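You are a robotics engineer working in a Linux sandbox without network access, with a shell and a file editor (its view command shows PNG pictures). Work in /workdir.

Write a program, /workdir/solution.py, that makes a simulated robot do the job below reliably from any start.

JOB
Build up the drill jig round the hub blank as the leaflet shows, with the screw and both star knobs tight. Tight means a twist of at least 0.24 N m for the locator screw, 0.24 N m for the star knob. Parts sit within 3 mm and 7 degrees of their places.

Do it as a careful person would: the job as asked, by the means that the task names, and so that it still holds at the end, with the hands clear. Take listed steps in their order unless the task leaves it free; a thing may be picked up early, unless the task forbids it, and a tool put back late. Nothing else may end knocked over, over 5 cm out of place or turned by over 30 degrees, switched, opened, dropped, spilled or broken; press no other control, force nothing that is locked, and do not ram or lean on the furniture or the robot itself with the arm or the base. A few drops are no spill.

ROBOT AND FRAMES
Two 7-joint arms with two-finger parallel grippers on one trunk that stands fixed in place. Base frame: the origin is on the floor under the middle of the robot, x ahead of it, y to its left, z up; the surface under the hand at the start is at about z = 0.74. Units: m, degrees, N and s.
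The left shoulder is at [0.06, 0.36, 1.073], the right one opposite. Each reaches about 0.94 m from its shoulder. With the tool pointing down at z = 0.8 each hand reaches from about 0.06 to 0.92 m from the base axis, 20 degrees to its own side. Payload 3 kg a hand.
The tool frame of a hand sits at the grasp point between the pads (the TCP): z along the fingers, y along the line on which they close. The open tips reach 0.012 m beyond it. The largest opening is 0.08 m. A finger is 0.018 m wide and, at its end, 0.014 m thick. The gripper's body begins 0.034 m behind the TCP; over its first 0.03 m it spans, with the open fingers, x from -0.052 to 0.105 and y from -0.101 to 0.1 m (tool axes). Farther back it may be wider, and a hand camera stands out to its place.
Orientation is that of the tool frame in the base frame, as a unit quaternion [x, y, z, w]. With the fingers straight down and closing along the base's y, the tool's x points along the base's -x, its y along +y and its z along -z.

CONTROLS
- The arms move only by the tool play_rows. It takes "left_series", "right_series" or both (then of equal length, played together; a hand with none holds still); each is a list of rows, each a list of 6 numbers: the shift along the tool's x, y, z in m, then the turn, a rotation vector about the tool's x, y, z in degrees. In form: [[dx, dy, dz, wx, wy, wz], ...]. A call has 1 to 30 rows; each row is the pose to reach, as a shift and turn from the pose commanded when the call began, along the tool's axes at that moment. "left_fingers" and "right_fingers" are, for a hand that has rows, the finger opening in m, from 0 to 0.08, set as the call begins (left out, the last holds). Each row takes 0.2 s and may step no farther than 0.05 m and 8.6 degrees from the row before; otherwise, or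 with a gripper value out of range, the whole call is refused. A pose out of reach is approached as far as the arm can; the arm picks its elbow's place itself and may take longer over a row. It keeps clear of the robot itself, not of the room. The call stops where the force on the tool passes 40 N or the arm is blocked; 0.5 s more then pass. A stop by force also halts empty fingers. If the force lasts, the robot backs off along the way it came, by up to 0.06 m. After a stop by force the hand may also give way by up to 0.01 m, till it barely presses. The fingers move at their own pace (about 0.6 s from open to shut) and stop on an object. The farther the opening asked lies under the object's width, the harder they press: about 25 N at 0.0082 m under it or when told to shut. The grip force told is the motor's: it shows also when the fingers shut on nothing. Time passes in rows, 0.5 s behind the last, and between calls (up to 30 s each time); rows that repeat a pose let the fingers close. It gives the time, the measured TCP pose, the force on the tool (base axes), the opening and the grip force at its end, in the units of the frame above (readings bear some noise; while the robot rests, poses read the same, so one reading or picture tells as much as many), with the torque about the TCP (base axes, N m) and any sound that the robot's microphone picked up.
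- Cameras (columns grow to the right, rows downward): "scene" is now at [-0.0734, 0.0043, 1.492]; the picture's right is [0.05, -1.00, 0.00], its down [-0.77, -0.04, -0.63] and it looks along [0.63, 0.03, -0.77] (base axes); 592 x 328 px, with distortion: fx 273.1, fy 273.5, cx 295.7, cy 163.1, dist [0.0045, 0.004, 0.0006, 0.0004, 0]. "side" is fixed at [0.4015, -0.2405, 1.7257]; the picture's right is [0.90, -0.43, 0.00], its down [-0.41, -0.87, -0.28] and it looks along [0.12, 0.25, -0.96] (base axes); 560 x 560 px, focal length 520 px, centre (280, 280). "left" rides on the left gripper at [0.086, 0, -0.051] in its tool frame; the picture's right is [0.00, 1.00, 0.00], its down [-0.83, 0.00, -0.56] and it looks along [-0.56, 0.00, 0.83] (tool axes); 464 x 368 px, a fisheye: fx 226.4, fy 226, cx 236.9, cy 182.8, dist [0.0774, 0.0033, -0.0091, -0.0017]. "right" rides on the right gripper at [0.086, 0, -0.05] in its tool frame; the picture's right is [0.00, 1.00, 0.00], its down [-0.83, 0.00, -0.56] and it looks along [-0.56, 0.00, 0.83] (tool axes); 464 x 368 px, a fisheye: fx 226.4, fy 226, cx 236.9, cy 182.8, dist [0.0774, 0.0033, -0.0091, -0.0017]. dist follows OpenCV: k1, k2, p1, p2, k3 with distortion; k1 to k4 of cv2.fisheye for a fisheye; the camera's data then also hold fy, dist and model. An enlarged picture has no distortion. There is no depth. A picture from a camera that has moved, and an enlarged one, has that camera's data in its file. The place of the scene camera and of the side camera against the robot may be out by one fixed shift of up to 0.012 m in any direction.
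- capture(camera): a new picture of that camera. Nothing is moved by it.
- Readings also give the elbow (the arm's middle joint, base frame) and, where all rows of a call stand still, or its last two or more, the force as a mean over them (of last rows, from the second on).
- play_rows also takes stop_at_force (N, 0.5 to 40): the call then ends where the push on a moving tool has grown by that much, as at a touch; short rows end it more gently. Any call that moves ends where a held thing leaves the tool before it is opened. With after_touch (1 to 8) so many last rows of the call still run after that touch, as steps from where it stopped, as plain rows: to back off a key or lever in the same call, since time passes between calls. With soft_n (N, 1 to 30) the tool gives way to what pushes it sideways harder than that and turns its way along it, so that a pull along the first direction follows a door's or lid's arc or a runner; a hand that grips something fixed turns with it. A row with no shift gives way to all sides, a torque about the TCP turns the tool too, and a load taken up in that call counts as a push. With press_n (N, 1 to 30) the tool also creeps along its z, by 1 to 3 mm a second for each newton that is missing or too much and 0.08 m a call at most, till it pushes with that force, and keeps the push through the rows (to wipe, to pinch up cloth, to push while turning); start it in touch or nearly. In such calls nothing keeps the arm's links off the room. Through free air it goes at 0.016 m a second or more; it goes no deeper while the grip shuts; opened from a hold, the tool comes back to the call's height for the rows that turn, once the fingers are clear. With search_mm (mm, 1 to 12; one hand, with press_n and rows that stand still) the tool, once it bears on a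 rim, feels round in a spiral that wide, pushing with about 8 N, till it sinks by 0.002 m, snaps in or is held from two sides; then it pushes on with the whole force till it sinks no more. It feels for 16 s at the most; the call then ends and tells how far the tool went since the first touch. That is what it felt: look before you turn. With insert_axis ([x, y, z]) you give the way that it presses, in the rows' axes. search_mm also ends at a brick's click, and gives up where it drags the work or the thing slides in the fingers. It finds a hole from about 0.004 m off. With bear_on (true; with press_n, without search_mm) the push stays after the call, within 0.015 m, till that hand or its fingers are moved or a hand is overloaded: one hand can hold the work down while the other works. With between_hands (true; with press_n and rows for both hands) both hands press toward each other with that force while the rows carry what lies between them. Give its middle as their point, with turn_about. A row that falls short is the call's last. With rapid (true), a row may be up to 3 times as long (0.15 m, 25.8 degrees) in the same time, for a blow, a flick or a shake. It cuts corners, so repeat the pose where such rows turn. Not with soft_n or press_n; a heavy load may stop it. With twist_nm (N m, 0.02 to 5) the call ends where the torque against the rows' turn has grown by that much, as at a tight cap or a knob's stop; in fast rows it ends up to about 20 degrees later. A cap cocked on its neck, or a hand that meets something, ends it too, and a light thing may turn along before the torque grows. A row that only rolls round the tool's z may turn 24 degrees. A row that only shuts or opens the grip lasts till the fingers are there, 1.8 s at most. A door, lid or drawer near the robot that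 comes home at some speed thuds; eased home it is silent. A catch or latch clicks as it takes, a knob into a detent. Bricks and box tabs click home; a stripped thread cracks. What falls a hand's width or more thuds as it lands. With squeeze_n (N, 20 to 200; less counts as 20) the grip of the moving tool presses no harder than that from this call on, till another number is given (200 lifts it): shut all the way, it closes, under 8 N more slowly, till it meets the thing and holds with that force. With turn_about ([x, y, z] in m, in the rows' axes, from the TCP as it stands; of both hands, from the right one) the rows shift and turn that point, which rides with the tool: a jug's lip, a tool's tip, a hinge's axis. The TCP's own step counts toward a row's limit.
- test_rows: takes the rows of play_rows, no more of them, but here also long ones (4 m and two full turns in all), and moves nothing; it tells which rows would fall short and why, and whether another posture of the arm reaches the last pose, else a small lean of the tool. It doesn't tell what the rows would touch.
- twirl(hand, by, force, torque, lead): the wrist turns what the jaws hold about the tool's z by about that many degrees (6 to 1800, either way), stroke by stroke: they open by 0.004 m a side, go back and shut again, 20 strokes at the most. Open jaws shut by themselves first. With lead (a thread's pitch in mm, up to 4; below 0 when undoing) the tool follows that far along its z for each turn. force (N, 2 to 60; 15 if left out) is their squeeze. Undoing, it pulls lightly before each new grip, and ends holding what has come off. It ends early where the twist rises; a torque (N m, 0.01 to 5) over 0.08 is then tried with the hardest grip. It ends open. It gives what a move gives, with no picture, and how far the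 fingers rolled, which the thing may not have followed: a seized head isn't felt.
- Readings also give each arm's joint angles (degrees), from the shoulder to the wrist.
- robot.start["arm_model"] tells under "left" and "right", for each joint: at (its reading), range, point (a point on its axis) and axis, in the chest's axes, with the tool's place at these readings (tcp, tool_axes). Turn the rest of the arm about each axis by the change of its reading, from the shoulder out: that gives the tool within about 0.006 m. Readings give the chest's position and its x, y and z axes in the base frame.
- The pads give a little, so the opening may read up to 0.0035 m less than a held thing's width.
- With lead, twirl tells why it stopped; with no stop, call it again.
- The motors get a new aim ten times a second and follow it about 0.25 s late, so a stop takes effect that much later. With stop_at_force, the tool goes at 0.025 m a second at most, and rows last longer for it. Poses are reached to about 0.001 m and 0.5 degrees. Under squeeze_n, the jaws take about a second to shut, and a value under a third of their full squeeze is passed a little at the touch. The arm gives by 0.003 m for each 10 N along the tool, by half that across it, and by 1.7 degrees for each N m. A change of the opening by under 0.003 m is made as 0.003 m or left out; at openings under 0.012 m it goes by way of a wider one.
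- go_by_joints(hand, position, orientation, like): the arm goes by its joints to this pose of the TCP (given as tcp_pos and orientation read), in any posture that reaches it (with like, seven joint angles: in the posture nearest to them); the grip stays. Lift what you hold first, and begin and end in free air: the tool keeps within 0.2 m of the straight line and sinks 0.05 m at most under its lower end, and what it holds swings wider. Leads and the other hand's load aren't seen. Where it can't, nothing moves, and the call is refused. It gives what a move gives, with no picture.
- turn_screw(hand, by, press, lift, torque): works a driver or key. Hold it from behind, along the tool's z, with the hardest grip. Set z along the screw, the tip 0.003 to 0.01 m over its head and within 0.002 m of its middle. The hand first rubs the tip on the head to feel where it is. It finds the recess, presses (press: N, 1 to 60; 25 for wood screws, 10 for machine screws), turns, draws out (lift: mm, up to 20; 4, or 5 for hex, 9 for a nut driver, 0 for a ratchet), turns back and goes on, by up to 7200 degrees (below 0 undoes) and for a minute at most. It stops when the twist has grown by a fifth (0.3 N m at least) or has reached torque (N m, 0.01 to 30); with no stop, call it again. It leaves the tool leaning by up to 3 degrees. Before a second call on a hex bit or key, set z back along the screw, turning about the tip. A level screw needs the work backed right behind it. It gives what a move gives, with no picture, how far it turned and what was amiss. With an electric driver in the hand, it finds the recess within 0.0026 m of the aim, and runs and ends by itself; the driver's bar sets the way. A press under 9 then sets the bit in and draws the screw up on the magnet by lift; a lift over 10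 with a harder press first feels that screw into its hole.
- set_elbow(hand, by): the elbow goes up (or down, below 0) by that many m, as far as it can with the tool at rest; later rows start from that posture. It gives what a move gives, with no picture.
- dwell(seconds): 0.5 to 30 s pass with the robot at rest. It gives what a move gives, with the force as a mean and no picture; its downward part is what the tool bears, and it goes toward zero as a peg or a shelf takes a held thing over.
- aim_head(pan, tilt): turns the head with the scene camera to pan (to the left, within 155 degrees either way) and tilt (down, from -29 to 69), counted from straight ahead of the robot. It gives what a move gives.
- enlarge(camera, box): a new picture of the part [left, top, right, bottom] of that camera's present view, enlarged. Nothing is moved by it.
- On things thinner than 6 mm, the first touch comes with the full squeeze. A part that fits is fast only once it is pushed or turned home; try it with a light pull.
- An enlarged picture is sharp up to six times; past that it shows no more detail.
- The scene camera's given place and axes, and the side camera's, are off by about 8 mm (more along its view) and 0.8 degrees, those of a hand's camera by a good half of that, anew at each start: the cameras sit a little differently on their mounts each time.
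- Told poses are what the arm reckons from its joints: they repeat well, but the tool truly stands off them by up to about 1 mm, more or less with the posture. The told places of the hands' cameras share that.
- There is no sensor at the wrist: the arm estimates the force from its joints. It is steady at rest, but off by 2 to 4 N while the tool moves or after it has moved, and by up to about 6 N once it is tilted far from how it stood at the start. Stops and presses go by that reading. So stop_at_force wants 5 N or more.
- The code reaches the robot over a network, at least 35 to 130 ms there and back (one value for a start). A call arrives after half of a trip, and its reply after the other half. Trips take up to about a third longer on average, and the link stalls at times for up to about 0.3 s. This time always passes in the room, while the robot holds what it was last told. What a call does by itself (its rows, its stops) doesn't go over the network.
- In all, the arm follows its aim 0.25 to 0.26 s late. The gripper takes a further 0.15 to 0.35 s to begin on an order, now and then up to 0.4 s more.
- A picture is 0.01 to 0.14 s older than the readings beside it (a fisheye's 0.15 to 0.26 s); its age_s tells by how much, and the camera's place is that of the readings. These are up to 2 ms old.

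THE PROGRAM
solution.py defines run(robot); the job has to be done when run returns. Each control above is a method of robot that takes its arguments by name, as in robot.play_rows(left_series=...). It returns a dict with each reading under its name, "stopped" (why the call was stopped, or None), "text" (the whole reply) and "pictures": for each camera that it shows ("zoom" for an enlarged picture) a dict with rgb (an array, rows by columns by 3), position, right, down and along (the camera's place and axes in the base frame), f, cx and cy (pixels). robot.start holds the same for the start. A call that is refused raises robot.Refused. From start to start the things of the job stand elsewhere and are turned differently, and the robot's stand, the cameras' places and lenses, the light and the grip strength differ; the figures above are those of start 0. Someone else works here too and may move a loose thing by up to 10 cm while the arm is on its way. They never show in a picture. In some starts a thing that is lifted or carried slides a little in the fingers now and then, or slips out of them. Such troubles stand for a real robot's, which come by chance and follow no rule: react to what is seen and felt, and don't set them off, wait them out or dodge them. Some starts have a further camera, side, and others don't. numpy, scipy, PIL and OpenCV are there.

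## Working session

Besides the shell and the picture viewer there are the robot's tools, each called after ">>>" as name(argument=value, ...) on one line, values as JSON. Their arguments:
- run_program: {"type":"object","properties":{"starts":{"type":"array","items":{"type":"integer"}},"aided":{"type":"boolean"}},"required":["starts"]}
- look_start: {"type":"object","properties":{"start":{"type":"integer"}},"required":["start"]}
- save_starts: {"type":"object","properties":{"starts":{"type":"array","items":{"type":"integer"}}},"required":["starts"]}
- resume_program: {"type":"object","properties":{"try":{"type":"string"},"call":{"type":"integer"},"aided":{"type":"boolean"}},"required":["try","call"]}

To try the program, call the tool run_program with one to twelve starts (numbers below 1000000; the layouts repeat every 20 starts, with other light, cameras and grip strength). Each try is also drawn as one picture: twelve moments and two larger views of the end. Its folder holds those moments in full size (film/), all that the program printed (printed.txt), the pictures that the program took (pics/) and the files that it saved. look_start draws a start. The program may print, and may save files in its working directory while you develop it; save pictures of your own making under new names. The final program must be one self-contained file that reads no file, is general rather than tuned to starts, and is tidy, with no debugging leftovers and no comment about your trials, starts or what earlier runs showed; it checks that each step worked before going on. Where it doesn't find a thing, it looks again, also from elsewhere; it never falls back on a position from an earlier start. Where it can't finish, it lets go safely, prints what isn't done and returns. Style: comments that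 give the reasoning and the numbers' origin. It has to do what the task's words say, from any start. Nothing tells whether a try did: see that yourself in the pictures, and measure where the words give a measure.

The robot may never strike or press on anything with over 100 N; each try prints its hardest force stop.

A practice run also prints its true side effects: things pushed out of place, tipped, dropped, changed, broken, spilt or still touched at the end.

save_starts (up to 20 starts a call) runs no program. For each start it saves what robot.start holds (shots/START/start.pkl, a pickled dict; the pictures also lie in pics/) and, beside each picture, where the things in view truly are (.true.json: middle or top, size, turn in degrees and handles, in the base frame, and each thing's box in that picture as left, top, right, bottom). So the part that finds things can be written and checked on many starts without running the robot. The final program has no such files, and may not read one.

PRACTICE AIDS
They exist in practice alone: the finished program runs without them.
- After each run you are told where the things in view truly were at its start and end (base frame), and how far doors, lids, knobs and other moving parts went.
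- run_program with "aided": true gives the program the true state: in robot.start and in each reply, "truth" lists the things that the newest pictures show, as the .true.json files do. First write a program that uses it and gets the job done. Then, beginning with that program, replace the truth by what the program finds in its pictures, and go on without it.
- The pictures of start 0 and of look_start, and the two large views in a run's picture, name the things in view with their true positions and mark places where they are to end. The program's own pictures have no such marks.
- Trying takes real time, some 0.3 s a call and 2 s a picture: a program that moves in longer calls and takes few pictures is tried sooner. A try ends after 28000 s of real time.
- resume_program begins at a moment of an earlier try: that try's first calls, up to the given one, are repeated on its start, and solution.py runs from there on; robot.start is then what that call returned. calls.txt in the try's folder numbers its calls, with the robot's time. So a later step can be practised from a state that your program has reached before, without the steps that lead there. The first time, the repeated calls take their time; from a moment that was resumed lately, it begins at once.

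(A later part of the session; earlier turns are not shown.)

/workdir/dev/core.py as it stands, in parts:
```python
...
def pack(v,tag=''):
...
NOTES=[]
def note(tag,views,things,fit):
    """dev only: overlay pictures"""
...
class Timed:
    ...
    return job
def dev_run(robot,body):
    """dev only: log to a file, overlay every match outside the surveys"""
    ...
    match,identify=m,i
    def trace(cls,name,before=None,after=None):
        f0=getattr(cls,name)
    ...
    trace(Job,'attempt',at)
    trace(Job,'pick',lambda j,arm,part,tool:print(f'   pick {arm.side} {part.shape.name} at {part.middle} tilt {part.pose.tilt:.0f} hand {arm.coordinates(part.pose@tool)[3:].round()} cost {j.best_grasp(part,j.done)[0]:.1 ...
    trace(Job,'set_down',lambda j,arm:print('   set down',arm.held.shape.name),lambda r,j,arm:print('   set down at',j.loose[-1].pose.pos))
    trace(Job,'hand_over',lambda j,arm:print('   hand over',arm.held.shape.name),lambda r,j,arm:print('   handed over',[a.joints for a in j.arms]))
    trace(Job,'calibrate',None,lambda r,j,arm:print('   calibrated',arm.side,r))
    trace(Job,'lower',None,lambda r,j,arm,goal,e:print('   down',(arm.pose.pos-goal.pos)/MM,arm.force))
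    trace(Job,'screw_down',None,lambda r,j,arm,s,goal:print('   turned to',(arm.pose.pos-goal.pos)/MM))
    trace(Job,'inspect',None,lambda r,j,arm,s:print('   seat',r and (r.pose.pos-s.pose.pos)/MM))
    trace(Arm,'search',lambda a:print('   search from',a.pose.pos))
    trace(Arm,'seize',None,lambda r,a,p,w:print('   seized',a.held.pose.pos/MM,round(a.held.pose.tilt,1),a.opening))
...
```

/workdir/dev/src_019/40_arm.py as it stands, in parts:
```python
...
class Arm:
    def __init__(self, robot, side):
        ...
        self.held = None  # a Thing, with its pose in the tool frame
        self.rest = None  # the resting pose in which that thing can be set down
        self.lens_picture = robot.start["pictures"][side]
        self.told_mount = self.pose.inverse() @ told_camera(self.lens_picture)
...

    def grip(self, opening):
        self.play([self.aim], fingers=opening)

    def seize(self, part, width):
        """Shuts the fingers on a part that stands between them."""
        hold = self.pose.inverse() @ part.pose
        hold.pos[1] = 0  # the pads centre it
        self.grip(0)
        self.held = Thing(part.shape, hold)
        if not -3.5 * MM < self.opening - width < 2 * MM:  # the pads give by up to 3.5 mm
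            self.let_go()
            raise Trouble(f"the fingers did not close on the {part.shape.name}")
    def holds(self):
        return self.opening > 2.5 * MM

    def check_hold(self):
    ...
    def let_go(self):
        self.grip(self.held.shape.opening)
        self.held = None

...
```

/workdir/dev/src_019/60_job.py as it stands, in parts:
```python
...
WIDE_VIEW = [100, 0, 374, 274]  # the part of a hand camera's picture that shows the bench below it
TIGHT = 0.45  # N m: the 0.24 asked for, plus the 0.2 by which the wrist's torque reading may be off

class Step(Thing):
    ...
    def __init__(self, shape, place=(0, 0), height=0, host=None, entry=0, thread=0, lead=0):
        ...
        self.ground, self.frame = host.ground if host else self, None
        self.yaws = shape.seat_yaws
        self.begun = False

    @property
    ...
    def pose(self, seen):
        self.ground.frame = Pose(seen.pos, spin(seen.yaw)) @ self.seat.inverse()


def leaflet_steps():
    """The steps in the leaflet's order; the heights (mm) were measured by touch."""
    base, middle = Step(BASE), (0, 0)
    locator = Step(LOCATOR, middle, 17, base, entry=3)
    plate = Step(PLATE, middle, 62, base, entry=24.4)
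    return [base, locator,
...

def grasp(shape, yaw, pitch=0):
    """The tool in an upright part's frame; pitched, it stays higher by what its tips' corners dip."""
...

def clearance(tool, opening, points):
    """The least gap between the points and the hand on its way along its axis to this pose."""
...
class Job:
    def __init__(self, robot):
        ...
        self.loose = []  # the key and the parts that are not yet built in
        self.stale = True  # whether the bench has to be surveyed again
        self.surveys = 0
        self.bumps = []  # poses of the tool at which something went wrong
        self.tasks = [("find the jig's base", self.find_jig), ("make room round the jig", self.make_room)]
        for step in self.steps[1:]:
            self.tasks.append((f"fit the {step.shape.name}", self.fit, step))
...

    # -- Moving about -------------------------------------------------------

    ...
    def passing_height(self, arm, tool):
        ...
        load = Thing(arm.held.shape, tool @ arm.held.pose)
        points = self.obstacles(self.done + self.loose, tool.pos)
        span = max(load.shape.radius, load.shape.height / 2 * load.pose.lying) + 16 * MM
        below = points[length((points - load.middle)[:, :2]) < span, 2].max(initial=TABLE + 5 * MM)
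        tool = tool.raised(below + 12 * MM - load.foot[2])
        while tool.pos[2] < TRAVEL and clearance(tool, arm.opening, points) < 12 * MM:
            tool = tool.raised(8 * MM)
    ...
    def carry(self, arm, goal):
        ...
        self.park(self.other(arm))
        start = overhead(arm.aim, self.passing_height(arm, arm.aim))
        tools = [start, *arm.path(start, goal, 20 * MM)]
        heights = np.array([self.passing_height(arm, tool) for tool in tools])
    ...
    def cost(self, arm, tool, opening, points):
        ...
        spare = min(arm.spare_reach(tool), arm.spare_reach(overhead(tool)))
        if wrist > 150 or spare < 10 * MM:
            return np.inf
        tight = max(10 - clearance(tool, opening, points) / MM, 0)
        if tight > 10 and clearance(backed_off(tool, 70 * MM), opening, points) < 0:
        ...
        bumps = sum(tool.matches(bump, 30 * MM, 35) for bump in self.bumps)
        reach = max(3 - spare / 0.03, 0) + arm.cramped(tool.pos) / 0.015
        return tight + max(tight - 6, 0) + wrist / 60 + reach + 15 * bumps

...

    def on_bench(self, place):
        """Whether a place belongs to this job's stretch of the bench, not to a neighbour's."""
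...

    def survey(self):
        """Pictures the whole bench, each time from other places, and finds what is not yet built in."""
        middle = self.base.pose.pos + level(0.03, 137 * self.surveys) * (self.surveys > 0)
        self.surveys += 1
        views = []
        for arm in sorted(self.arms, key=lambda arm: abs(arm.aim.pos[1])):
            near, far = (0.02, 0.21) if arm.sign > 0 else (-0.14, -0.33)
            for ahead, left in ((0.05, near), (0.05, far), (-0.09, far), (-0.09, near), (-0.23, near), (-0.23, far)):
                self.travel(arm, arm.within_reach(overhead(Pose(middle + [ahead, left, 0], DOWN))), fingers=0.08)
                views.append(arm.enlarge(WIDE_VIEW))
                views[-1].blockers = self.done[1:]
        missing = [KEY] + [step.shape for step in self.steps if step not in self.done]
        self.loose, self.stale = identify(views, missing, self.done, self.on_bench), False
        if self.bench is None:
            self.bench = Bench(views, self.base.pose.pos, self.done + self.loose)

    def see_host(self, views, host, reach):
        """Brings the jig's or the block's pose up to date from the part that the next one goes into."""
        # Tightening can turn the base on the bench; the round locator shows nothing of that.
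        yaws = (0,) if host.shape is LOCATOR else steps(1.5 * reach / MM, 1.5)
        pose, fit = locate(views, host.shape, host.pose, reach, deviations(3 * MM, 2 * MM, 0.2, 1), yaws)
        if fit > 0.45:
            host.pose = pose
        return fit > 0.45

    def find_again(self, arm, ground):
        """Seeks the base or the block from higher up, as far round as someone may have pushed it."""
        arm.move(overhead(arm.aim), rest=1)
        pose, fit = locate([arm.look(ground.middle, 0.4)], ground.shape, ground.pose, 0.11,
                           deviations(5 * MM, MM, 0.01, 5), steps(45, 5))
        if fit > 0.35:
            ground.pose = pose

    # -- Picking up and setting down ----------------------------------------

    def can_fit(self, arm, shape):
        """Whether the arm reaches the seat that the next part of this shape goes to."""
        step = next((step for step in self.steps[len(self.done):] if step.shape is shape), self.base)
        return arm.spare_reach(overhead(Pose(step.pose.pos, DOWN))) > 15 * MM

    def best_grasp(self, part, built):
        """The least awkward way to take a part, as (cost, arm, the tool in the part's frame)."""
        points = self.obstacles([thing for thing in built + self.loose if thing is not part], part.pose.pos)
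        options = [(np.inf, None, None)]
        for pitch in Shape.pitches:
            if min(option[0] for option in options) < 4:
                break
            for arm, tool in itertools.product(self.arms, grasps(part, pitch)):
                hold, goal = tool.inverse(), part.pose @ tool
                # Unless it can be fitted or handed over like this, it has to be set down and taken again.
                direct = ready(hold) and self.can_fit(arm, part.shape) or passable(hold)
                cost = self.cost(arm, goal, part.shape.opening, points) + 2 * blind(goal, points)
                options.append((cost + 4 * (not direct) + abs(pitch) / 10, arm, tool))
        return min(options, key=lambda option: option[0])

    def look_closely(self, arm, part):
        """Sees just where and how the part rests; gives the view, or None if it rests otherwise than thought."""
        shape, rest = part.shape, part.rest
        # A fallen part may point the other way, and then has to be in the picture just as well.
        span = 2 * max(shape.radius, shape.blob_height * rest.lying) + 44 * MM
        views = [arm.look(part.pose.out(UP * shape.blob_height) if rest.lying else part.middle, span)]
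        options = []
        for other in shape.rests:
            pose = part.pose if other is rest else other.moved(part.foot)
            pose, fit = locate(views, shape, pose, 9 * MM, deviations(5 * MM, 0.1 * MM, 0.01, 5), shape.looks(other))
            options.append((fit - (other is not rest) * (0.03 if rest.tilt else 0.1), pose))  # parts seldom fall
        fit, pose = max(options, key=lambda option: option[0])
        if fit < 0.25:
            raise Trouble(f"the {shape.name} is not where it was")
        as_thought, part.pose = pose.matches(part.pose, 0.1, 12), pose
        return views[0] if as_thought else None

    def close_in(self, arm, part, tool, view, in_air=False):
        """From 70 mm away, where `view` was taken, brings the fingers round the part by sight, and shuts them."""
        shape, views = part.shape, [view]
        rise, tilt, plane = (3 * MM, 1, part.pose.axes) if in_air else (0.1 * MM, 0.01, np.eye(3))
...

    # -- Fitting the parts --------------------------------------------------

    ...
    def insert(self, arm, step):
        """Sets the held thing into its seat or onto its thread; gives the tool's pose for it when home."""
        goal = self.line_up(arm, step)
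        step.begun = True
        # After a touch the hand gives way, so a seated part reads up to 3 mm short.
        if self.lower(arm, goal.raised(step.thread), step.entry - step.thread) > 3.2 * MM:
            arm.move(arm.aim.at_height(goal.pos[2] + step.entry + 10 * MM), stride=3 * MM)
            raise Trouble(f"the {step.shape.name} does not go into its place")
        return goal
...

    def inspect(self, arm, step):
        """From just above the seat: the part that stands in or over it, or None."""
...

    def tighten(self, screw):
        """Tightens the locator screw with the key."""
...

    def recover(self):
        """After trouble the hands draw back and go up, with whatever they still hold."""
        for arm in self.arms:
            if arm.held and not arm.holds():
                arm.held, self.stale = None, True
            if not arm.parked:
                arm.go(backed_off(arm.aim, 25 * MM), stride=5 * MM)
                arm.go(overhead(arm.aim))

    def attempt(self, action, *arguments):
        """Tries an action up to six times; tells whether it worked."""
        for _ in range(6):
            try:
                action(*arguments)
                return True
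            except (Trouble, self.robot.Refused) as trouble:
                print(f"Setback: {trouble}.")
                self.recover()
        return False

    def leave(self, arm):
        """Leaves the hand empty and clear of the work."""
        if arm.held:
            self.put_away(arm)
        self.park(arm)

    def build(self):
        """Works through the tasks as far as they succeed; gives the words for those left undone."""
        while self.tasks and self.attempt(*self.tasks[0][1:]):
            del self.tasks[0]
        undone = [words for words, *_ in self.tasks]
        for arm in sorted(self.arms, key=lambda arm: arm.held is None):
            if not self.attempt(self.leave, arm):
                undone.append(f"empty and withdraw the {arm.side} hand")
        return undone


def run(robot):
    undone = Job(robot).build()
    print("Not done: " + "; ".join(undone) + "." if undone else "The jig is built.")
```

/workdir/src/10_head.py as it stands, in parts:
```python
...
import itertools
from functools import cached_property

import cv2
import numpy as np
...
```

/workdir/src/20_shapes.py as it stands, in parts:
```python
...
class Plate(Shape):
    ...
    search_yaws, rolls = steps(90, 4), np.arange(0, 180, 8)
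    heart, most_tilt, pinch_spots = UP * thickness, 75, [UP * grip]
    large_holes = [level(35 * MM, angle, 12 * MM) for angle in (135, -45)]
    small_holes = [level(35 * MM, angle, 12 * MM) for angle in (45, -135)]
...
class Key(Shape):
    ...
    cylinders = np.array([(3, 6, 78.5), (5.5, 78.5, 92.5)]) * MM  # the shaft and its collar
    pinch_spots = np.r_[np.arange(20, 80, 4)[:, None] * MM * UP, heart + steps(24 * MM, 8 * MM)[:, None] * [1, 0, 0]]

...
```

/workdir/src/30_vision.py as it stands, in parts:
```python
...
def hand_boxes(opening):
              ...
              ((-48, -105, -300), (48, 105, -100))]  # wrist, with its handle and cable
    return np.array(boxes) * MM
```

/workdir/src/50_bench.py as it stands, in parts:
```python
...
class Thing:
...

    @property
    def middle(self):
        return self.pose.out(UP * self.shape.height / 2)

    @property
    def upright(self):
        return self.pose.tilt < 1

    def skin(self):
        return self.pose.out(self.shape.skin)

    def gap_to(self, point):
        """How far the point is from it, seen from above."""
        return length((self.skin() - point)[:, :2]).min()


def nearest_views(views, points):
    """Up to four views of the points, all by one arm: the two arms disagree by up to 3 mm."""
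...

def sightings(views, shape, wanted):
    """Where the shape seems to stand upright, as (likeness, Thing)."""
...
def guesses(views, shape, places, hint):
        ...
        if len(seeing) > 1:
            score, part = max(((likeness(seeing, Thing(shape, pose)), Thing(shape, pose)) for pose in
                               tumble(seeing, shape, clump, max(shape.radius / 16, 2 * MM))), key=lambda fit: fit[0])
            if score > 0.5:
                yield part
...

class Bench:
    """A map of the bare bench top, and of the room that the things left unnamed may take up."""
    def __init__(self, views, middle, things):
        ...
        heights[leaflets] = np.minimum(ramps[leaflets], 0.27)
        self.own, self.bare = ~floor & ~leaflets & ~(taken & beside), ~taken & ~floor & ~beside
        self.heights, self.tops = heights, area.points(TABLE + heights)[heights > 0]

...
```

```bash
cd /workdir && cat > /tmp/e1.py <<'EOF'
exec(open('/workdir/dev/ed.py').read())
sub(H,("from functools import cached_property\n","from functools import cached_property\nfrom typing import NamedTuple\n"))
sub(S,("np.r_[np.arange(20, 80, 4)[:, None] * MM * UP,","np.r_[np.arange(20, 70, 4)[:, None] * MM * UP,"),
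 ("    heart, most_tilt, pinch_spots = UP * thickness, 75, [UP * grip]\n","    heart, most_tilt = UP * thickness, 75\n"))
sub(V,("""    return np.array(boxes) * MM

""","""    return np.array(boxes) * MM


def lowest(tool, opening):
    \"\"\"The height of the hand's lowest corner.\"\"\"
    return tool.pos[2] + (hand_boxes(opening) * tool.axes[2]).min(1).sum(1).min()

"""))
sub(A,("""        self.rest = None  # the resting pose in which that thing can be set down
""","""        self.ajar = 0.08  # the opening with which the fingers came to that thing
        self.trusted = True  # false once the thing, held like this, has failed to go in
"""),
("""    def seize(self, part, width):
        \"\"\"Shuts the fingers on a part that stands between them.\"\"\"
        hold = self.pose.inverse() @ part.pose
        hold.pos[1] = 0  # the pads centre it
        self.grip(0)
        self.held = Thing(part.shape, hold)
        if not -3.5 * MM < self.opening - width < 2 * MM:  # the pads give by up to 3.5 mm
""","""    def seize(self, part, grip):
        \"\"\"Shuts the fingers on a part that stands between them.\"\"\"
        hold = self.pose.inverse() @ part.pose
        hold.pos[1] = grip.tool.inverse().pos[1]  # the pads centre it
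        self.set_fingers(0)
        self.held, self.ajar, self.trusted = Thing(part.shape, hold), grip.opening, True
        if not -3.5 * MM < self.opening - grip.width < 2 * MM:  # the pads give by up to 3.5 mm
"""),
("    def grip(self, opening):\n","    def set_fingers(self, opening):\n"),
("        self.grip(self.held.shape.opening)\n","        self.set_fingers(self.ajar)\n"),
("        return self.opening > 2.5 * MM\n","        return self.opening > 2 * MM\n"))

sub(B,("""def nearest_views(views, points):""","""def in_stretch(places, base):
    \"\"\"Whether places belong to this job's stretch of the bench, not to a neighbour's.\"\"\"
    offsets = (places - base)[..., :2]
    return ((offsets > (-0.35, -0.48)) & (offsets < (0.27, 0.4))).all(-1)


def nearest_views(views, points):"""),
("""def sightings(views, shape, wanted):""","""def best_fit(views, shape, poses):
    \"\"\"The pose that matches the views best, as (likeness, Thing).\"\"\"
    return max(((likeness(views, Thing(shape, pose)), Thing(shape, pose)) for pose in poses), key=lambda fit: fit[0])


def still_there(views, part):
    seeing = nearest_views(views, part.middle[None])
    if not seeing:
        return False
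    pose = locate(seeing, *part, 4 * MM, deviations(2 * MM, 2 * MM, 0.01, 2))[0]
    return likeness(seeing, Thing(part.shape, pose)) > 0.35


def sightings(views, shape, wanted):"""),
("""            score, part = max(((likeness(seeing, Thing(shape, pose)), Thing(shape, pose)) for pose in
                               tumble(seeing, shape, clump, max(shape.radius / 16, 2 * MM))), key=lambda fit: fit[0])
""","""            score, part = best_fit(seeing, shape, tumble(seeing, shape, clump, max(shape.radius / 16, 2 * MM)))
"""),
("""class Bench:""","""def close_fit(views, guess, floor):
    \"\"\"How a guessed thing really lies, from close views of it, as (likeness, Thing).\"\"\"
    shape, around = guess.shape, grid(*[steps(6 * MM, 3 * MM)] * 3)
    as_guessed = search(views, shape, [guess.pose], around / 2, 1.5 * MM)
    poses = [refine(views, shape, as_guessed, deviations(3 * MM, 3 * MM, 3, 6)),
             *tumble(views, shape, guess.pose.out(shape.heart) + around, 1.5 * MM)]
    score, part = best_fit(views, shape, poses)
    if part.pose.tilt < 4:  # nothing on the bench is thin enough to tilt it by so little
        part.pose = refine(views, shape, Pose(part.pose.pos, spin(part.pose.yaw)), deviations(2 * MM, 2 * MM, 0.01, 2))
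    part.pose = part.pose.raised(max(floor - part.skin()[:, 2].min(), 0))
    return score, part


class Bench:"""),
("""        self.own, self.bare = ~floor & ~leaflets & ~(taken & beside), ~taken & ~floor & ~beside
""","""        self.own = in_stretch(area.points(TABLE), middle) & ~floor & ~leaflets & ~(taken & beside)
        self.bare = ~taken & ~floor & ~beside
"""))

between(J,"def grasp(shape, yaw, pitch=0):","def clearance(",'''class Grip(NamedTuple):
    """A way to take a part."""
    tool: Pose  # in the part's frame
    width: float  # of the part between the pads
    opening: float  # of the fingers on their way to it
    handicap: float  # in the units of Job.cost


def grasps(shape, pitch=0):
    """The usual grips, from the part's top. Pitched, the hand stays higher by what its tips' corners dip."""
    angle = np.radians(pitch)
    place = UP * (shape.grip + (12 * np.cos(angle) + 9 * abs(np.sin(angle)) - 12) * MM)
    return [Grip(Pose(place, hand_axes(yaw) @ turn([0, pitch, 0])), shape.width, shape.opening, abs(pitch) / 10)
            for yaw in shape.grip_yaws]


def pinch(shape, tool):
    """The grip on what lies between the pads at this pose, or None if it would not be firm."""
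    local = tool.into(shape.skin)
    beyond = (abs(local[:, ::2] - PAD.mean(0)[::2]) - np.ptp(PAD, axis=0)[::2] / 2).max(1)
    near = local[beyond < 1.5 * MM, 1]  # by so much the part may lie otherwise than seen
    if not len(near):
        return None
    touches = [local[(beyond < 0) & (abs(local[:, 1] - side) < 0.5 * MM)] for side in (near.min(), near.max())]
    contact = min(np.ptp(touch, axis=0).max() if len(touch) else 0 for touch in touches)
    tool, width = tool.moved(tool.axes[:, 1] * (near.min() + near.max()) / 2), np.ptp(near)
    if contact < 2.5 * MM or width > 0.068 or clearance(tool, width, shape.skin) < 0.3 * MM:
        return None
    return Grip(tool, width, width + 10 * MM, max(8 - contact / MM, 0) / 3)


def pinches(part):
    """The grips on a fallen part's side or ends, with the closing line within 33 degrees of level."""
    shape, up = part.shape, part.pose.axes[2]
    closings = [way for way in (*(level(1, yaw) for yaw in shape.pinch_yaws(up)), UP, -UP) if abs(way @ up) < 0.55]
    for closing, pitch in itertools.product(closings, Shape.pitches):
        ahead = unit(closing * (closing @ up) - up)
        axes = np.column_stack([np.cross(closing, ahead), closing, ahead]) @ turn([0, pitch, 0])
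        # On a thin part the hand stays back, by 9 mm at most, so that its tips clear the bench.
        for spot, back in itertools.product(shape.pinch_spots, np.arange(0, 10, 3) * MM):
            tool = Pose(spot - back * axes[:, 2], axes)
            grip = not by_top(tool) and pinch(shape, tool)
            if grip:
                slant = abs(pitch) / 10 + 4 * abs(closing @ up)
                yield grip._replace(handicap=grip.handicap + slant + back / 0.004 + length(spot - shape.heart) / 0.04)


def by_top(hold):
    """Whether a part is held from its top, so that the hand can stand it upright."""
    return hold.tilt > 148


def ready(hold):
    """Whether a part is held straight from its top, as fitting it needs."""
    return hold.tilt > 174


def passable(shape, hold):
    """Whether the other hand can take a part by its top, with its tips 3 mm short of these pads."""
    top_is_free = hold.tilt < 96 and hold.axis[0] < 0.1 and abs(hold.axis[1]) < 0.1  # of the body and the camera
    return top_is_free and hold.into(PAD)[:, 2].max() < shape.grip - 15 * MM


''')
sub(J,("""TIGHT = 0.45""","""PAD = grid([-9, 9], [0], [-7, 12]) * MM  # the corners of a finger's pad in the tool frame
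TIGHT = 0.45"""),
("""        self.yaws = shape.seat_yaws
        self.begun = False
""","""        self.yaws = shape.seat_yaws
"""),
("""        self.ground.frame = Pose(seen.pos, spin(seen.yaw)) @ self.seat.inverse()
""","""        self.ground.frame = Pose(seen.pos, spin(seen.yaw)) @ self.seat.inverse()

    def has_caught(self, part):
        \"\"\"Whether a part stands on this step's thread.\"\"\"
        offset = part.pose.pos - self.pose.pos
        in_line = part.shape is self.shape and part.upright and length(offset[:2]) < 10 * MM
        return self.lead and in_line and -5 * MM < offset[2] < self.thread + 2 * MM
"""),
("""        self.stale = True  # whether the bench has to be surveyed again
""","""        self.lost = None  # a part that has to be sought, where it was last known to be
"""),
("""        self.tasks = [("find the jig's base", self.find_jig), ("make room round the jig", self.make_room)]
""","""        self.tasks = [("find the jig's base", self.find_jig), ("find the parts", self.find_parts),
                      ("make room round the jig", self.make_room)]
"""),
("""        points = self.obstacles(self.done + self.loose, tool.pos)
        span = max(load.shape.radius, load.shape.height / 2 * load.pose.lying) + 16 * MM
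        below = points[length((points - load.middle)[:, :2]) < span, 2].max(initial=TABLE + 5 * MM)
        tool = tool.raised(below + 12 * MM - load.foot[2])
""","""        skin, points = load.skin(), self.obstacles(self.done + self.loose, tool.pos)
        span = length((skin - load.middle)[:, :2]).max() + 16 * MM
        below = points[length((points - load.middle)[:, :2]) < span, 2].max(initial=TABLE + 5 * MM)
        tool = tool.raised(max(below - skin[:, 2].min(), TABLE - lowest(tool, arm.opening)) + 12 * MM)
"""),
("""        start = overhead(arm.aim, self.passing_height(arm, arm.aim))
""","""        start = arm.aim.at_height(max(arm.aim.pos[2], self.passing_height(arm, arm.aim)))
"""),
("""        if wrist > 150 or spare < 10 * MM:
            return np.inf
""","""        if wrist > 150 or spare < 10 * MM or tool.tilt < 130 or lowest(tool, opening) < self.floor + MM:
            return np.inf
"""),
("""        reach = max(3 - spare / 0.03, 0) + arm.cramped(tool.pos) / 0.015
""","""        reach = max(3 - spare / 0.03, 0) + max(arm.cramped(tool.pos), arm.cramped(overhead(tool).pos)) / 0.015
"""),
("""    # -- Moving about ---""","""    @property
    def floor(self):
        \"\"\"The bench top's height as measured.\"\"\"
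        return self.base.pose.pos[2]

    def missing(self):
        \"\"\"The shapes of the things that are neither built in nor known to lie on the bench.\"\"\"
        shapes = [KEY] + [step.shape for step in self.steps if step not in self.done]
        for part in self.loose:
            shapes.remove(part.shape)
        return shapes

    def next_step(self, shape):
        \"\"\"The step that needs a thing of this shape next; the key is needed at the base.\"\"\"
        return next((step for step in self.steps[len(self.done):] if step.shape is shape), self.base)

    # -- Moving about ---"""))
between(J,"    def on_bench(self, place):","    def see_host(",'''    def survey(self):
        """Pictures the whole bench, each time from other places."""
        middle = self.base.pose.pos + level(0.03, 137 * self.surveys) * (self.surveys > 0)
        self.surveys += 1
        views = []
        for arm in sorted(self.arms, key=lambda arm: abs(arm.aim.pos[1])):
            near, far = (0.02, 0.21) if arm.sign > 0 else (-0.14, -0.33)
            for ahead, left in ((0.05, near), (0.05, far), (-0.09, far), (-0.09, near), (-0.23, near), (-0.23, far)):
                self.travel(arm, arm.within_reach(overhead(Pose(middle + [ahead, left, 0], DOWN))), fingers=0.08)
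                views.append(arm.enlarge(WIDE_VIEW))
                views[-1].blockers = self.done[1:]
        return views

    def find_parts(self):
        views, base = self.survey(), self.base.pose.pos
        self.loose = identify(views, self.missing(), self.done, lambda place: in_stretch(place, base))
        self.bench = Bench(views, base, self.done + self.loose)

    def examine(self, guess):
        """Views a guessed part from four sides; gives (likeness, Thing) for what is really there."""
        shape, heart = guess.shape, guess.pose.out(guess.shape.heart)
        arm, views = min(self.arms, key=lambda arm: length(arm.shoulder - heart)), []
        for yaw in (50, 0, -55, -110):
            axes = hand_axes(arm.sign * yaw)
            self.travel(arm, arm.within_reach(overhead(Pose(heart + 0.06 * axes[:, 0], axes))), fingers=0.08)
            views.append(arm.look(heart, 2 * length(shape.skin - shape.heart).max() + 40 * MM))
            views[-1].blockers = self.done + self.loose
        return close_fit(views, guess, self.floor)

    def seek(self, views, lost):
        """Examines the places where the survey suggests a lost part; gives it, or None."""
        shape, known = lost.shape, self.done + self.loose
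        seat = self.next_step(shape)
        in_seat = [Thing(shape, seat.pose)] * (seat.shape is shape and seat.gap_to(lost.middle) < 40 * MM)
        fallen = guesses(views, shape, likely_places(views, shape, self.bench, known), lost.middle)
        best, found = DOUBTFUL, None
        for guess in itertools.islice(itertools.chain(identify(views, [shape], known, self.bench.bears),
                                                      in_seat, fallen), 7):
            fit, part = self.examine(guess)
            if fit > best:
                best, found = fit, part
            if fit > CERTAIN:
                break
        return found

    def find_lost(self):
        """Surveys the bench anew, for the lost part and for whatever else is no longer where it was."""
        views, shape = self.survey(), self.lost.shape
        self.loose = [part for part in self.loose if still_there(views, part)]
        while shape in self.missing() and (part := self.seek(views, self.lost)):
            self.loose.append(part)
        others = [other for other in self.missing() if other is not shape]
        self.loose += identify(views, others, self.done + self.loose, self.bench.bears)
        if not any(part.shape is shape for part in self.loose):
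            raise Trouble(f"the {shape.name} is not found")
        self.lost = None

''')
sub(J,("""TIGHT = 0.45""","""DOUBTFUL, CERTAIN = 0.35, 0.55  # likenesses of a part in close views
TIGHT = 0.45"""))
between(J,"    def can_fit(self, arm, shape):","    # -- Fitting the parts",'''    def can_fit(self, arm, shape):
        """Whether the arm reaches the place where the next thing of this shape is needed."""
        return arm.spare_reach(overhead(Pose(self.next_step(shape).pose.pos, DOWN))) > 15 * MM

    def best_grip(self, part, built):
        """The least awkward way to take a part, as (cost, arm, grip)."""
        shape, options = part.shape, []
        grips = [grip for pitch in shape.pitches for grip in grasps(shape, pitch)]
        if not part.upright and shape.most_tilt >= 90:  # the hub and the plate cannot be handed over
            grips += pinches(part)
        for arm in self.arms:
            in_reach = self.can_fit(arm, shape)
            for grip in grips:
                # Unless it can be fitted or handed over like this, it has to be set down and taken again.
                hold = grip.tool.inverse()
                detour = 0 if ready(hold) and in_reach or passable(shape, hold) else 4 if by_top(hold) else 10
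                options.append((grip.handicap + detour, arm, grip))
        points = self.obstacles([thing for thing in built + self.loose if thing is not part], part.pose.pos)
        best = np.inf, None, None
        for handicap, arm, grip in sorted(options, key=lambda option: option[0]):
            if handicap < best[0]:
                tool = part.pose @ grip.tool
                cost = handicap + self.cost(arm, tool, grip.opening, points)
                if cost < best[0]:
                    best = min(best, (cost + 2 * blind(tool, points), arm, grip), key=lambda option: option[0])
        return best

    def close_in(self, arm, part, grip, in_air=False):
        """From 70 mm away, brings the fingers round the part by sight, and shuts them."""
        shape, views = part.shape, []
        rise, tilt = (0.1 * MM, 0.01) if part.upright else (2 * MM, 1)
        span = max(2 * shape.radius, shape.height * (not part.upright))
        for gap, reach in ((70 * MM, 9 * MM), (25 * MM, 3 * MM), (0, 2 * MM)):
            goal = backed_off(part.pose @ grip.tool, gap)
            if views and arm.go(goal, stride=5 * MM, rest=1, stop_at_force=10) and arm.gap_to(goal) > 2 * MM:
                raise Trouble(f"the hand met something on its way to the {shape.name}")
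            view = arm.look(part.middle, span + 26 * MM + 2 * reach)
            yaws = steps(12, 4) if part.upright and not views and len(shape.search_yaws) > 1 else (0,)
            pose, fit = locate([view], shape, part.pose, reach, deviations(5 * MM, rise, tilt, 5), yaws,
                               part.pose.axes if in_air else np.eye(3))
            if fit > 0.25:
                views.append(view)
                part.pose = refine(views, shape, pose, deviations(3 * MM, 3 * MM, tilt, 3)) if len(views) > 1 else pose
            elif gap:  # in the last look a neighbour may hide it
                raise Trouble(f"the {shape.name} is not where it was")
        if arm.gap_to(part.pose @ grip.tool) > 0.7 * MM:
            arm.go(part.pose @ grip.tool, stride=MM, rest=1, stop_at_force=10)
        arm.seize(part, grip)

    def take(self, parts):
        """Shuts the fingers on the easiest of the parts, or on one that has fallen on the jig; gives the arm."""
        def on_jig(part):
            return part.middle[2] > self.floor + BASE.height and self.base.gap_to(part.middle) < 10 * MM

        options = [(*self.best_grip(part, self.done), part) for part in parts]
        cost, arm, grip, part = min(options, key=lambda option: option[0] - 50 * on_jig(option[3]))
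        self.loose.remove(part)
        self.lost = part
        if cost == np.inf:
            raise Trouble(f"the hands cannot get at the {part.shape.name}")
        self.bumps.append(part.pose @ grip.tool)  # like its being lost, this holds until it is in the hand
        self.travel(arm, backed_off(part.pose @ grip.tool, 70 * MM), fingers=grip.opening)
        self.close_in(arm, part, grip)
        self.bumps.pop()
        self.lost = None
        if part.shape is KEY and self.rack.ground.frame is None:
            self.rack.pose = part.pose
        return arm

    def pick(self, parts):
        arm = self.take(parts)
        arm.move(arm.aim.raised(self.rack.entry + 5 * MM if arm.held.shape is KEY else 12 * MM), stride=6 * MM)
        return arm

    def release(self, arm):
        arm.let_go()
        arm.move(backed_off(arm.aim, 45 * MM), rest=1)

    def best_pose(self, arm, poses, handicaps=0):
        """Of poses for the held thing at one place, the index of the one that is least awkward for the hand."""
        points = self.obstacles(self.done + self.loose, poses[0].pos)
        costs = [self.cost(arm, arm.tool_for(pose), arm.ajar, points) for pose in poses]
        if min(costs) == np.inf:
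            raise Trouble(f"the {arm.side} arm cannot bring the {arm.held.shape.name} to its place")
        return int(np.argmin(np.add(costs, handicaps)))

    def set_down(self, arm):
        """Sets the held part down on a free spot: upright if the grip allows, else as it hangs in the hand."""
        def wanted(places):
            near = (length((places - arm.shoulder)[..., :2]) < 0.72) & (arm.cramped(places) == 0)
            return near & (places[..., 0] < self.base.pose.pos[0] + 0.03)

        shape, hold = arm.held
        spot = min(self.bench.free_spots(self.done + self.loose, wanted),
                   key=lambda spot: self.best_grip(Thing(shape, Pose(spot)), self.steps)[0])
        axes = np.eye(3) if by_top(hold) else DOWN @ hold.axes
        pose = Pose(spot - axes @ UP * shape.height / 2, axes)
        bottom = min(pose.out(shape.skin)[:, 2].min(), lowest(arm.tool_for(pose), arm.ajar) - 2 * MM)
        poses = [pose.raised(self.floor - bottom).spun(yaw, UP * shape.height / 2) for yaw in range(0, 360, 30)]
        retaking = 0 if by_top(hold) else [min(self.best_grip(Thing(shape, pose), self.done)[0], 50) for pose in poses]
        part = Thing(shape, poses[self.best_pose(arm, poses, retaking)])
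        self.carry(arm, arm.tool_for(part.pose).raised(25 * MM))
        arm.see_held()
        goal = arm.tool_for(part.pose)
        arm.move(goal.raised(6 * MM), stride=8 * MM, stop_at_force=20)
        arm.go(goal.raised(-8 * MM), stride=1.5 * MM, stop_at_force=7)
        arm.check_hold()
        if arm.pose.pos[2] > goal.pos[2] + 5 * MM:
            self.bench.rule_out(spot)
            raise Trouble(f"there is no room to set the {shape.name} down")
        self.lost = part
        self.release(arm)
        if not part.upright:  # it may have tipped or rolled
            fit, part = self.examine(part)
            if fit < DOUBTFUL:
                raise Trouble(f"the {shape.name} has not stayed where it was put")
        self.loose.append(part)
        self.lost = None

    def hand_over(self, giver):
        """Rights a fallen part: both hands lean towards each other, and the free one takes it by its top."""
        (shape, hold), taker = giver.held, self.other(giver)
        lean = turn([0, (hold.tilt - 180) / 2, 0])
        self.carry(giver, Pose([0.45, 0, TRAVEL], hand_axes(-90 * giver.sign) @ lean))
        giver.check_hold()
        part = Thing(shape, giver.pose @ hold)
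        grip = min(grasps(shape), key=lambda grip: abs(taker.coordinates(part.pose @ grip.tool)[6] + 80 * taker.sign))
        taker.move(*(backed_off(part.pose @ grip.tool, gap) for gap in (0.2, 70 * MM)), rest=1, fingers=grip.opening)
        giver.trusted = False  # if this fails, the part is laid down and taken anew
        self.close_in(taker, part, grip, in_air=True)
        self.release(giver)

    def put_away(self, arm):
        if arm.held.shape is KEY and by_top(arm.held.pose):
            self.insert(arm, self.rack)
            self.loose.append(Thing(KEY, self.rack.pose))
            self.release(arm)
        else:
            self.set_down(arm)

    def fetch(self, shape):
        """Ends with a thing of this shape held straight from its top; gives the arm."""
        for _ in range(8):
            arm = next((arm for arm in self.arms if arm.held), None)
            parts = [part for part in self.loose if part.shape is shape]
            if arm is None and not parts:
                self.lost = Thing(shape, self.base.pose)
                raise Trouble(f"no {shape.name} has been seen")
            if arm is None:
                self.pick(parts)
            elif arm.held.shape is shape and arm.trusted and ready(arm.held.pose) and self.can_fit(arm, shape):
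                return arm
            elif arm.held.shape is shape and arm.trusted and passable(*arm.held):
                self.hand_over(arm)
            else:
                self.put_away(arm)
        raise Trouble(f"the {shape.name} could not be taken by its top")

    def make_room(self):
        """Moves into the open those parts that the growing jig would shut in."""
        for arm in self.arms:
            if arm.held:
                self.set_down(arm)
        for part in [part for part in self.loose if part.shape.radius < 30 * MM]:
            last = max(k for k, step in enumerate(self.steps) if step.shape is part.shape)
            if self.best_grip(part, self.steps[:last])[0] > max(self.best_grip(part, self.done)[0] + 3, 7):
                self.set_down(self.pick([part]))

''')
sub(J,("""        goal = self.line_up(arm, step)
        step.begun = True
""","""        goal = self.line_up(arm, step)
        if step.lead and not ready(arm.held.pose):
            raise Trouble(f"the {step.shape.name} has turned in the fingers")
"""),
("""            arm.move(arm.aim.at_height(goal.pos[2] + step.entry + 10 * MM), stride=3 * MM)
""","""            self.bumps.append(goal)
            arm.trusted = False
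            arm.move(arm.aim.at_height(goal.pos[2] + step.entry + 10 * MM), stride=3 * MM)
"""))
between(J,"    def inspect(self, arm, step):","    def tighten(",'''    def seated(self, arm, step, reach):
        """Whether the part is seen in its seat, with the jig within `reach` of where it was."""
        shape = step.shape
        views = [arm.look(step.middle, 2 * shape.radius + 64 * MM + 2 * reach)]
        views[0].blockers = self.done + [step]
        self.see_host(views, step.host, reach)
        poses = [step.pose.spun(yaw) for yaw in (shape.search_yaws if shape is KNOB else (0,))]
        fits = []
        # One view hardly tells a shift along its ray, so a place over the seat has to match clearly better.
        for rise, handicap in ((0, 0), (step.entry + 3 * MM, 0.08)):
            pose = search(views, shape, poses, (steps(rise / 2, 0.5 * MM) + rise / 2)[:, None] * UP, 0.7 * MM)
            pose = refine(views, shape, pose, deviations(0.5 * MM, 0.5 * MM, 0.01, 5))
            fits.append((match(views, shape, pose) - handicap, pose))
        fit, pose = max(fits, key=lambda option: option[0])
        return fit > 0.4 and length(pose.pos - step.pose.pos) < 2.5 * MM

    def fit(self, step):
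        """Puts a part in. One that trouble has left on its thread is not pulled at, but turned on."""
        caught = [part for part in self.loose if step.has_caught(part)]
        if caught:
            arm = self.take(caught)
            goal = arm.aim.raised(step.pose.pos[2] - (arm.pose @ arm.held.pose).pos[2])
        else:
            arm = self.fetch(step.shape)
            goal = self.insert(arm, step)
        self.lost = Thing(*step)  # until it is seen in its seat
        if step.lead:
            self.screw_down(arm, step, goal)
        self.release(arm)
        if not self.seated(arm, step, 3 * MM):
            self.travel(arm, Pose(arm.aim.raised(40 * MM).pos, hand_axes(arm.middle_yaw(goal.pos) + 45 * arm.sign)))
            if not self.seated(arm, step, 9 * MM):
                self.bumps.append(goal)
                raise Trouble(f"the {step.shape.name} is not seen in its seat")
        self.done.append(step)
        self.lost = None

''')
between(J,"    def recover(self):","def run(robot):",'''    def recover(self):
        """After trouble the hands draw back and go up, with whatever they still hold."""
        for arm in self.arms:
            if arm.held and not arm.holds():
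                arm.held, self.lost = None, Thing(arm.held.shape, arm.pose @ arm.held.pose)
            if not arm.parked:
                arm.go(backed_off(arm.aim, 25 * MM), stride=5 * MM)
                if not arm.held:
                    arm.go(overhead(arm.aim))

    def attempt(self, action, *arguments):
        """Tries an action up to eight times; tells whether it worked."""
        for _ in range(8):
            try:
                if self.lost:
                    self.find_lost()
                action(*arguments)
                return True
            except (Trouble, self.robot.Refused) as trouble:
                print(f"Setback: {trouble}.")
                self.recover()
        self.lost = None
        return False

    def leave(self, arm, put):
        """Leaves the hand empty and clear of the work."""
        if arm.held:
            put(arm)
        self.park(arm)

    def build(self):
        """Works through the tasks as far as they succeed; gives the words for those left undone."""
        undone, stuck = [], False
        for words, action, *arguments in self.tasks:
            if stuck or not self.attempt(action, *arguments):
                undone.append(words)
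                stuck = stuck or action not in (self.make_room, self.return_key)  # nothing builds on these
        for arm in sorted(self.arms, key=lambda arm: arm.held is None):
            if not any(self.attempt(self.leave, arm, put) for put in (self.put_away, self.set_down)):
                undone.append(f"empty and withdraw the {arm.side} hand")
        return undone


''')
EOF
python3 /tmp/e1.py && cat dev/sub.py && python3 -c "exec(open('/workdir/dev/core.py').read())" && python3 -m pyflakes --version; cat src/*.py > /tmp/all.py; python3 -m pyflakes /tmp/all.py; awk 'length>120' /tmp/all.py
```

```text
def sub(p,*pairs):
    s=open(p).read()
    for a,b in pairs:
        assert s.count(a)==1,(p,a,s.count(a))
        s=s.replace(a,b)
    open(p,'w').write(s)
python3.13: No module named pyflakes
python3.13: No module named pyflakes
```

```bash
cd /workdir && cat > /tmp/e2.py <<'EOF'
exec(open('/workdir/dev/ed.py').read())
sub(J,("""        in_seat = [Thing(shape, seat.pose)] * (seat.shape is shape and seat.gap_to(lost.middle) < 40 * MM)
""","""        in_seat = [Thing(*seat)] if seat.shape is shape and seat.gap_to(lost.middle) < 40 * MM else []
"""))
C='/workdir/dev/core.py'
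between(C,"def dev_run(robot,body):","    def trace(cls,name",'''def brief(t): return (t.shape.name[:9],*t.middle.round(3).tolist(),round(t.pose.tilt))
def dev_run(robot,body):
    """dev only: log to a file, overlay every match outside the surveys"""
    import time,traceback,os
    global match,identify,close_fit,still_there
    out=sys.stdout; sys.stdout=open('log.txt','w',buffering=1); t0=time.time()
    robot=Timed(robot); m0,i0,c0,s0=match,identify,close_fit,still_there
    def m(views,shape,pose,slack=0.3*MM):
        f=m0(views,shape,pose,slack)
        name=sys._getframe(2 if sys._getframe(1).f_code.co_name=='locate' else 1).f_code.co_name
        if views and name not in('likeness','sightings','still_there'): note(name,views[-1:],[Thing(shape,pose)],f)
        return f
    def i(views,missing,*a,**k):
        r=i0(views,missing,*a,**k)
        print(f'   identified {len(r)} of {len(missing)}',[brief(t) for t in r]); return r
    def c(views,guess,floor):
        t=time.time(); score,part=c0(views,guess,floor)
        print('   examined guess',brief(guess),'->',brief(part),f'{score:.2f} {time.time()-t:.0f}s; truth',true_of(robot,part.shape))
        note('examine',views,[part],score); return score,part
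    def st(views,part):
        r=s0(views,part)
        if not r: print('   gone',brief(part))
        return r
    match,identify,close_fit,still_there=m,i,c,st
''')
between(C,"    trace(Job,'pick',","    trace(Job,'calibrate'",'''    trace(Job,'survey',None,lambda r,j:(pickle.dump([pack(v,'survey') for v in r],open(f'survey{len(NOTES):03d}.pkl','wb')),Pk(open(f'survey{len(NOTES):03d}.job','wb')).dump(j),print('   surveyed',len(NOTES),'lost',j.lost and brief(j.lost),'real',round(time.time()-t0))))
    trace(Job,'close_in',lambda j,arm,part,grip,**k:print(f'   take {arm.side} {brief(part)} hand {arm.coordinates(part.pose@grip.tool)[3:].round()} tool {(grip.tool.pos/MM).round(1)} holdtilt {grip.tool.tilt:.0f} width {grip.width/MM:.1f} handicap {grip.handicap:.1f}'))
    trace(Job,'set_down',lambda j,arm:print('   set down',arm.held.shape.name),lambda r,j,arm:print('   set down at',brief(j.loose[-1])))
    trace(Job,'hand_over',lambda j,arm:print('   hand over',arm.held.shape.name),lambda r,j,arm:print('   handed over',[a.joints for a in j.arms]))
''')
sub(C,("""    trace(Job,'inspect',None,lambda r,j,arm,s:print('   seat',r and (r.pose.pos-s.pose.pos)/MM))
""","""    trace(Job,'seated',None,lambda r,j,arm,s,reach:print('   seated',r,((Pose(NOTES[-2]['things'][0][1]).pos-s.pose.pos)/MM).round(1)))
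"""),
("def brief(t):","""def true_of(robot,shape): return [{k:v for k,v in t.items() if k in('centre','yaw','tilt','tilt_deg','lean','size')} for t in robot.last or [] if t['name']==shape.name]
def brief(t):"""))
EOF
python3 /tmp/e2.py && python3 -c "exec(open('/workdir/dev/core.py').read())"; grep -h "truth" runs/020_start501/log.txt | head -3; for r in runs/019_* runs/016_*; do grep -E "pick |seized" $r/log.txt | awk '{print $1}' | uniq -c | awk '$1>1' | wc -l; done; grep -hE "pick |seized|Setback" runs/019_start216/log.txt | cut -c1-120 | head -50
```

```text
   truth []
   truth [{'name': 'hub blank', 'centre': [0.716, 0.088, 0.807], 'size': [0.092, 0.092, 0.028], 'yaw': -79.0, 'tilt': 60, 'foot_top_z': [0.758, 0.856]}]
1
0
0
0
2
0
0
0
   pick left star knob at [0.6836 0.1035 0.751 ] tilt 0 hand [ 0. -0.  0. -1.] cost 1.1
Setback: the star knob is not where it was.
   pick left star knob at [0.6891 0.1726 0.7514] tilt 0 hand [  -1.  -20.    0. -183.] cost 8.0
   seized [-9.3013  0.     23.7861] 160.0 0.0304
   pick left centre locator at [0.5191 0.2412 0.7524] tilt 0 hand [  0.  -0.   0. -30.] cost 0.5
   seized [ 0.1628  0.     23.4309] 179.8 0.0235
   pick left locator screw at [0.4798 0.233  0.762 ] tilt 0 hand [ -0.   0.   0. -60.] cost 0.0
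   seized [ 0.4021  0.     49.2536] 179.9 0.0113
   pick left hex key at [ 0.3845 -0.0898  0.7986] tilt 0 hand [   0.   -0.    0. -113.] cost 0.2
   seized [ -0.2978   0.     100.6901] 179.8 0.0154
   pick left rest button at [0.5704 0.2899 0.7499] tilt 0 hand [ -0.  -0.   0. -50.] cost 0.0
   seized [ 0.1857  0.     22.5568] 179.7 0.0165
   pick left rest button at [0.4889 0.0875 0.7491] tilt 0 hand [ -0.  -0.   0. -50.] cost 0.8
   seized [ 0.1055  0.     23.3003] 179.7 0.0168
   pick right rest button at [ 0.6818 -0.154   0.7487] tilt 0 hand [-0. -0.  0. 50.] cost 2.4
   seized [ 0.0018  0.     22.9418] 179.9 0.0165
   pick left hub blank at [0.7003 0.3375 0.754 ] tilt 0 hand [  0.  -0.   0. -60.] cost 1.1
   seized [-0.0808  0.     25.0628] 179.8 0.0397
   pick left spacer sleeve at [ 0.5384 -0.1673  0.7617] tilt 0 hand [  0.   0.   0. -90.] cost 0.3
   seized [-0.0236  0.     38.5987] 179.7 0.0215
   pick right spacer sleeve at [ 0.5877 -0.2237  0.7603] tilt 0 hand [-17.  10.   0.  60.] cost 6.0
   seized [-14.3628   0.      38.8602] 160.1 0.0212
   pick right spacer sleeve at [ 0.6144 -0.1994  0.7605] tilt 0 hand [  0.   0.   0. 200.] cost 2.3
   seized [ 0.0836  0.     39.1284] 179.7 0.0212
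   pick left bush plate at [0.3903 0.2861 0.7576] tilt 0 hand [0. 0. 0. 1.] cost 1.0
   seized [ 0.2393  0.     29.7593] 179.6 0.0209
   pick right star knob at [0.3509 0.1003 0.752 ] tilt 0 hand [ -0.   0.   0. 151.] cost 0.8
   seized [-0.1437  0.     22.7728] 179.8 0.0304
   pick left star knob at [ 0.3744 -0.1994  0.7507] tilt 0 hand [  0.   0.   0. -30.] cost 1.3
   seized [ 0.0672  0.     22.4217] 179.8 0.0304
   pick right large drill bush at [0.405  0.0985 0.7499] tilt 0 hand [  0.   0.   0. 100.] cost 0.0
   seized [-0.1434  0.     25.6677] 179.9 0.0209
   pick left large drill bush at [ 0.4213 -0.0016  0.7508] tilt 0 hand [  0.   0.   0. -80.] cost 0.2
   seized [ 0.1826  0.     25.0978] 180.0 0.0209
   pick right small drill bush at [0.4845 0.0253 0.7513] tilt 0 hand [ 0. -0.  0. 60.] cost 0.5
   seized [-0.7329  0.     25.3116] 180.0 0.0168
   pick left small drill bush at [0.488  0.1367 0.7503] tilt 0 hand [-13. -15.   0. -40.] cost 6.5
   seized [ 9.3011  0.     26.0852] 160.0 0.0168
   pick right small drill bush at [0.3944 0.1206 0.7509] tilt 0 hand [  0.   0.   0. 100.] cost 0.0
   seized [-0.3314  0.     25.824 ] 179.8 0.0168
```

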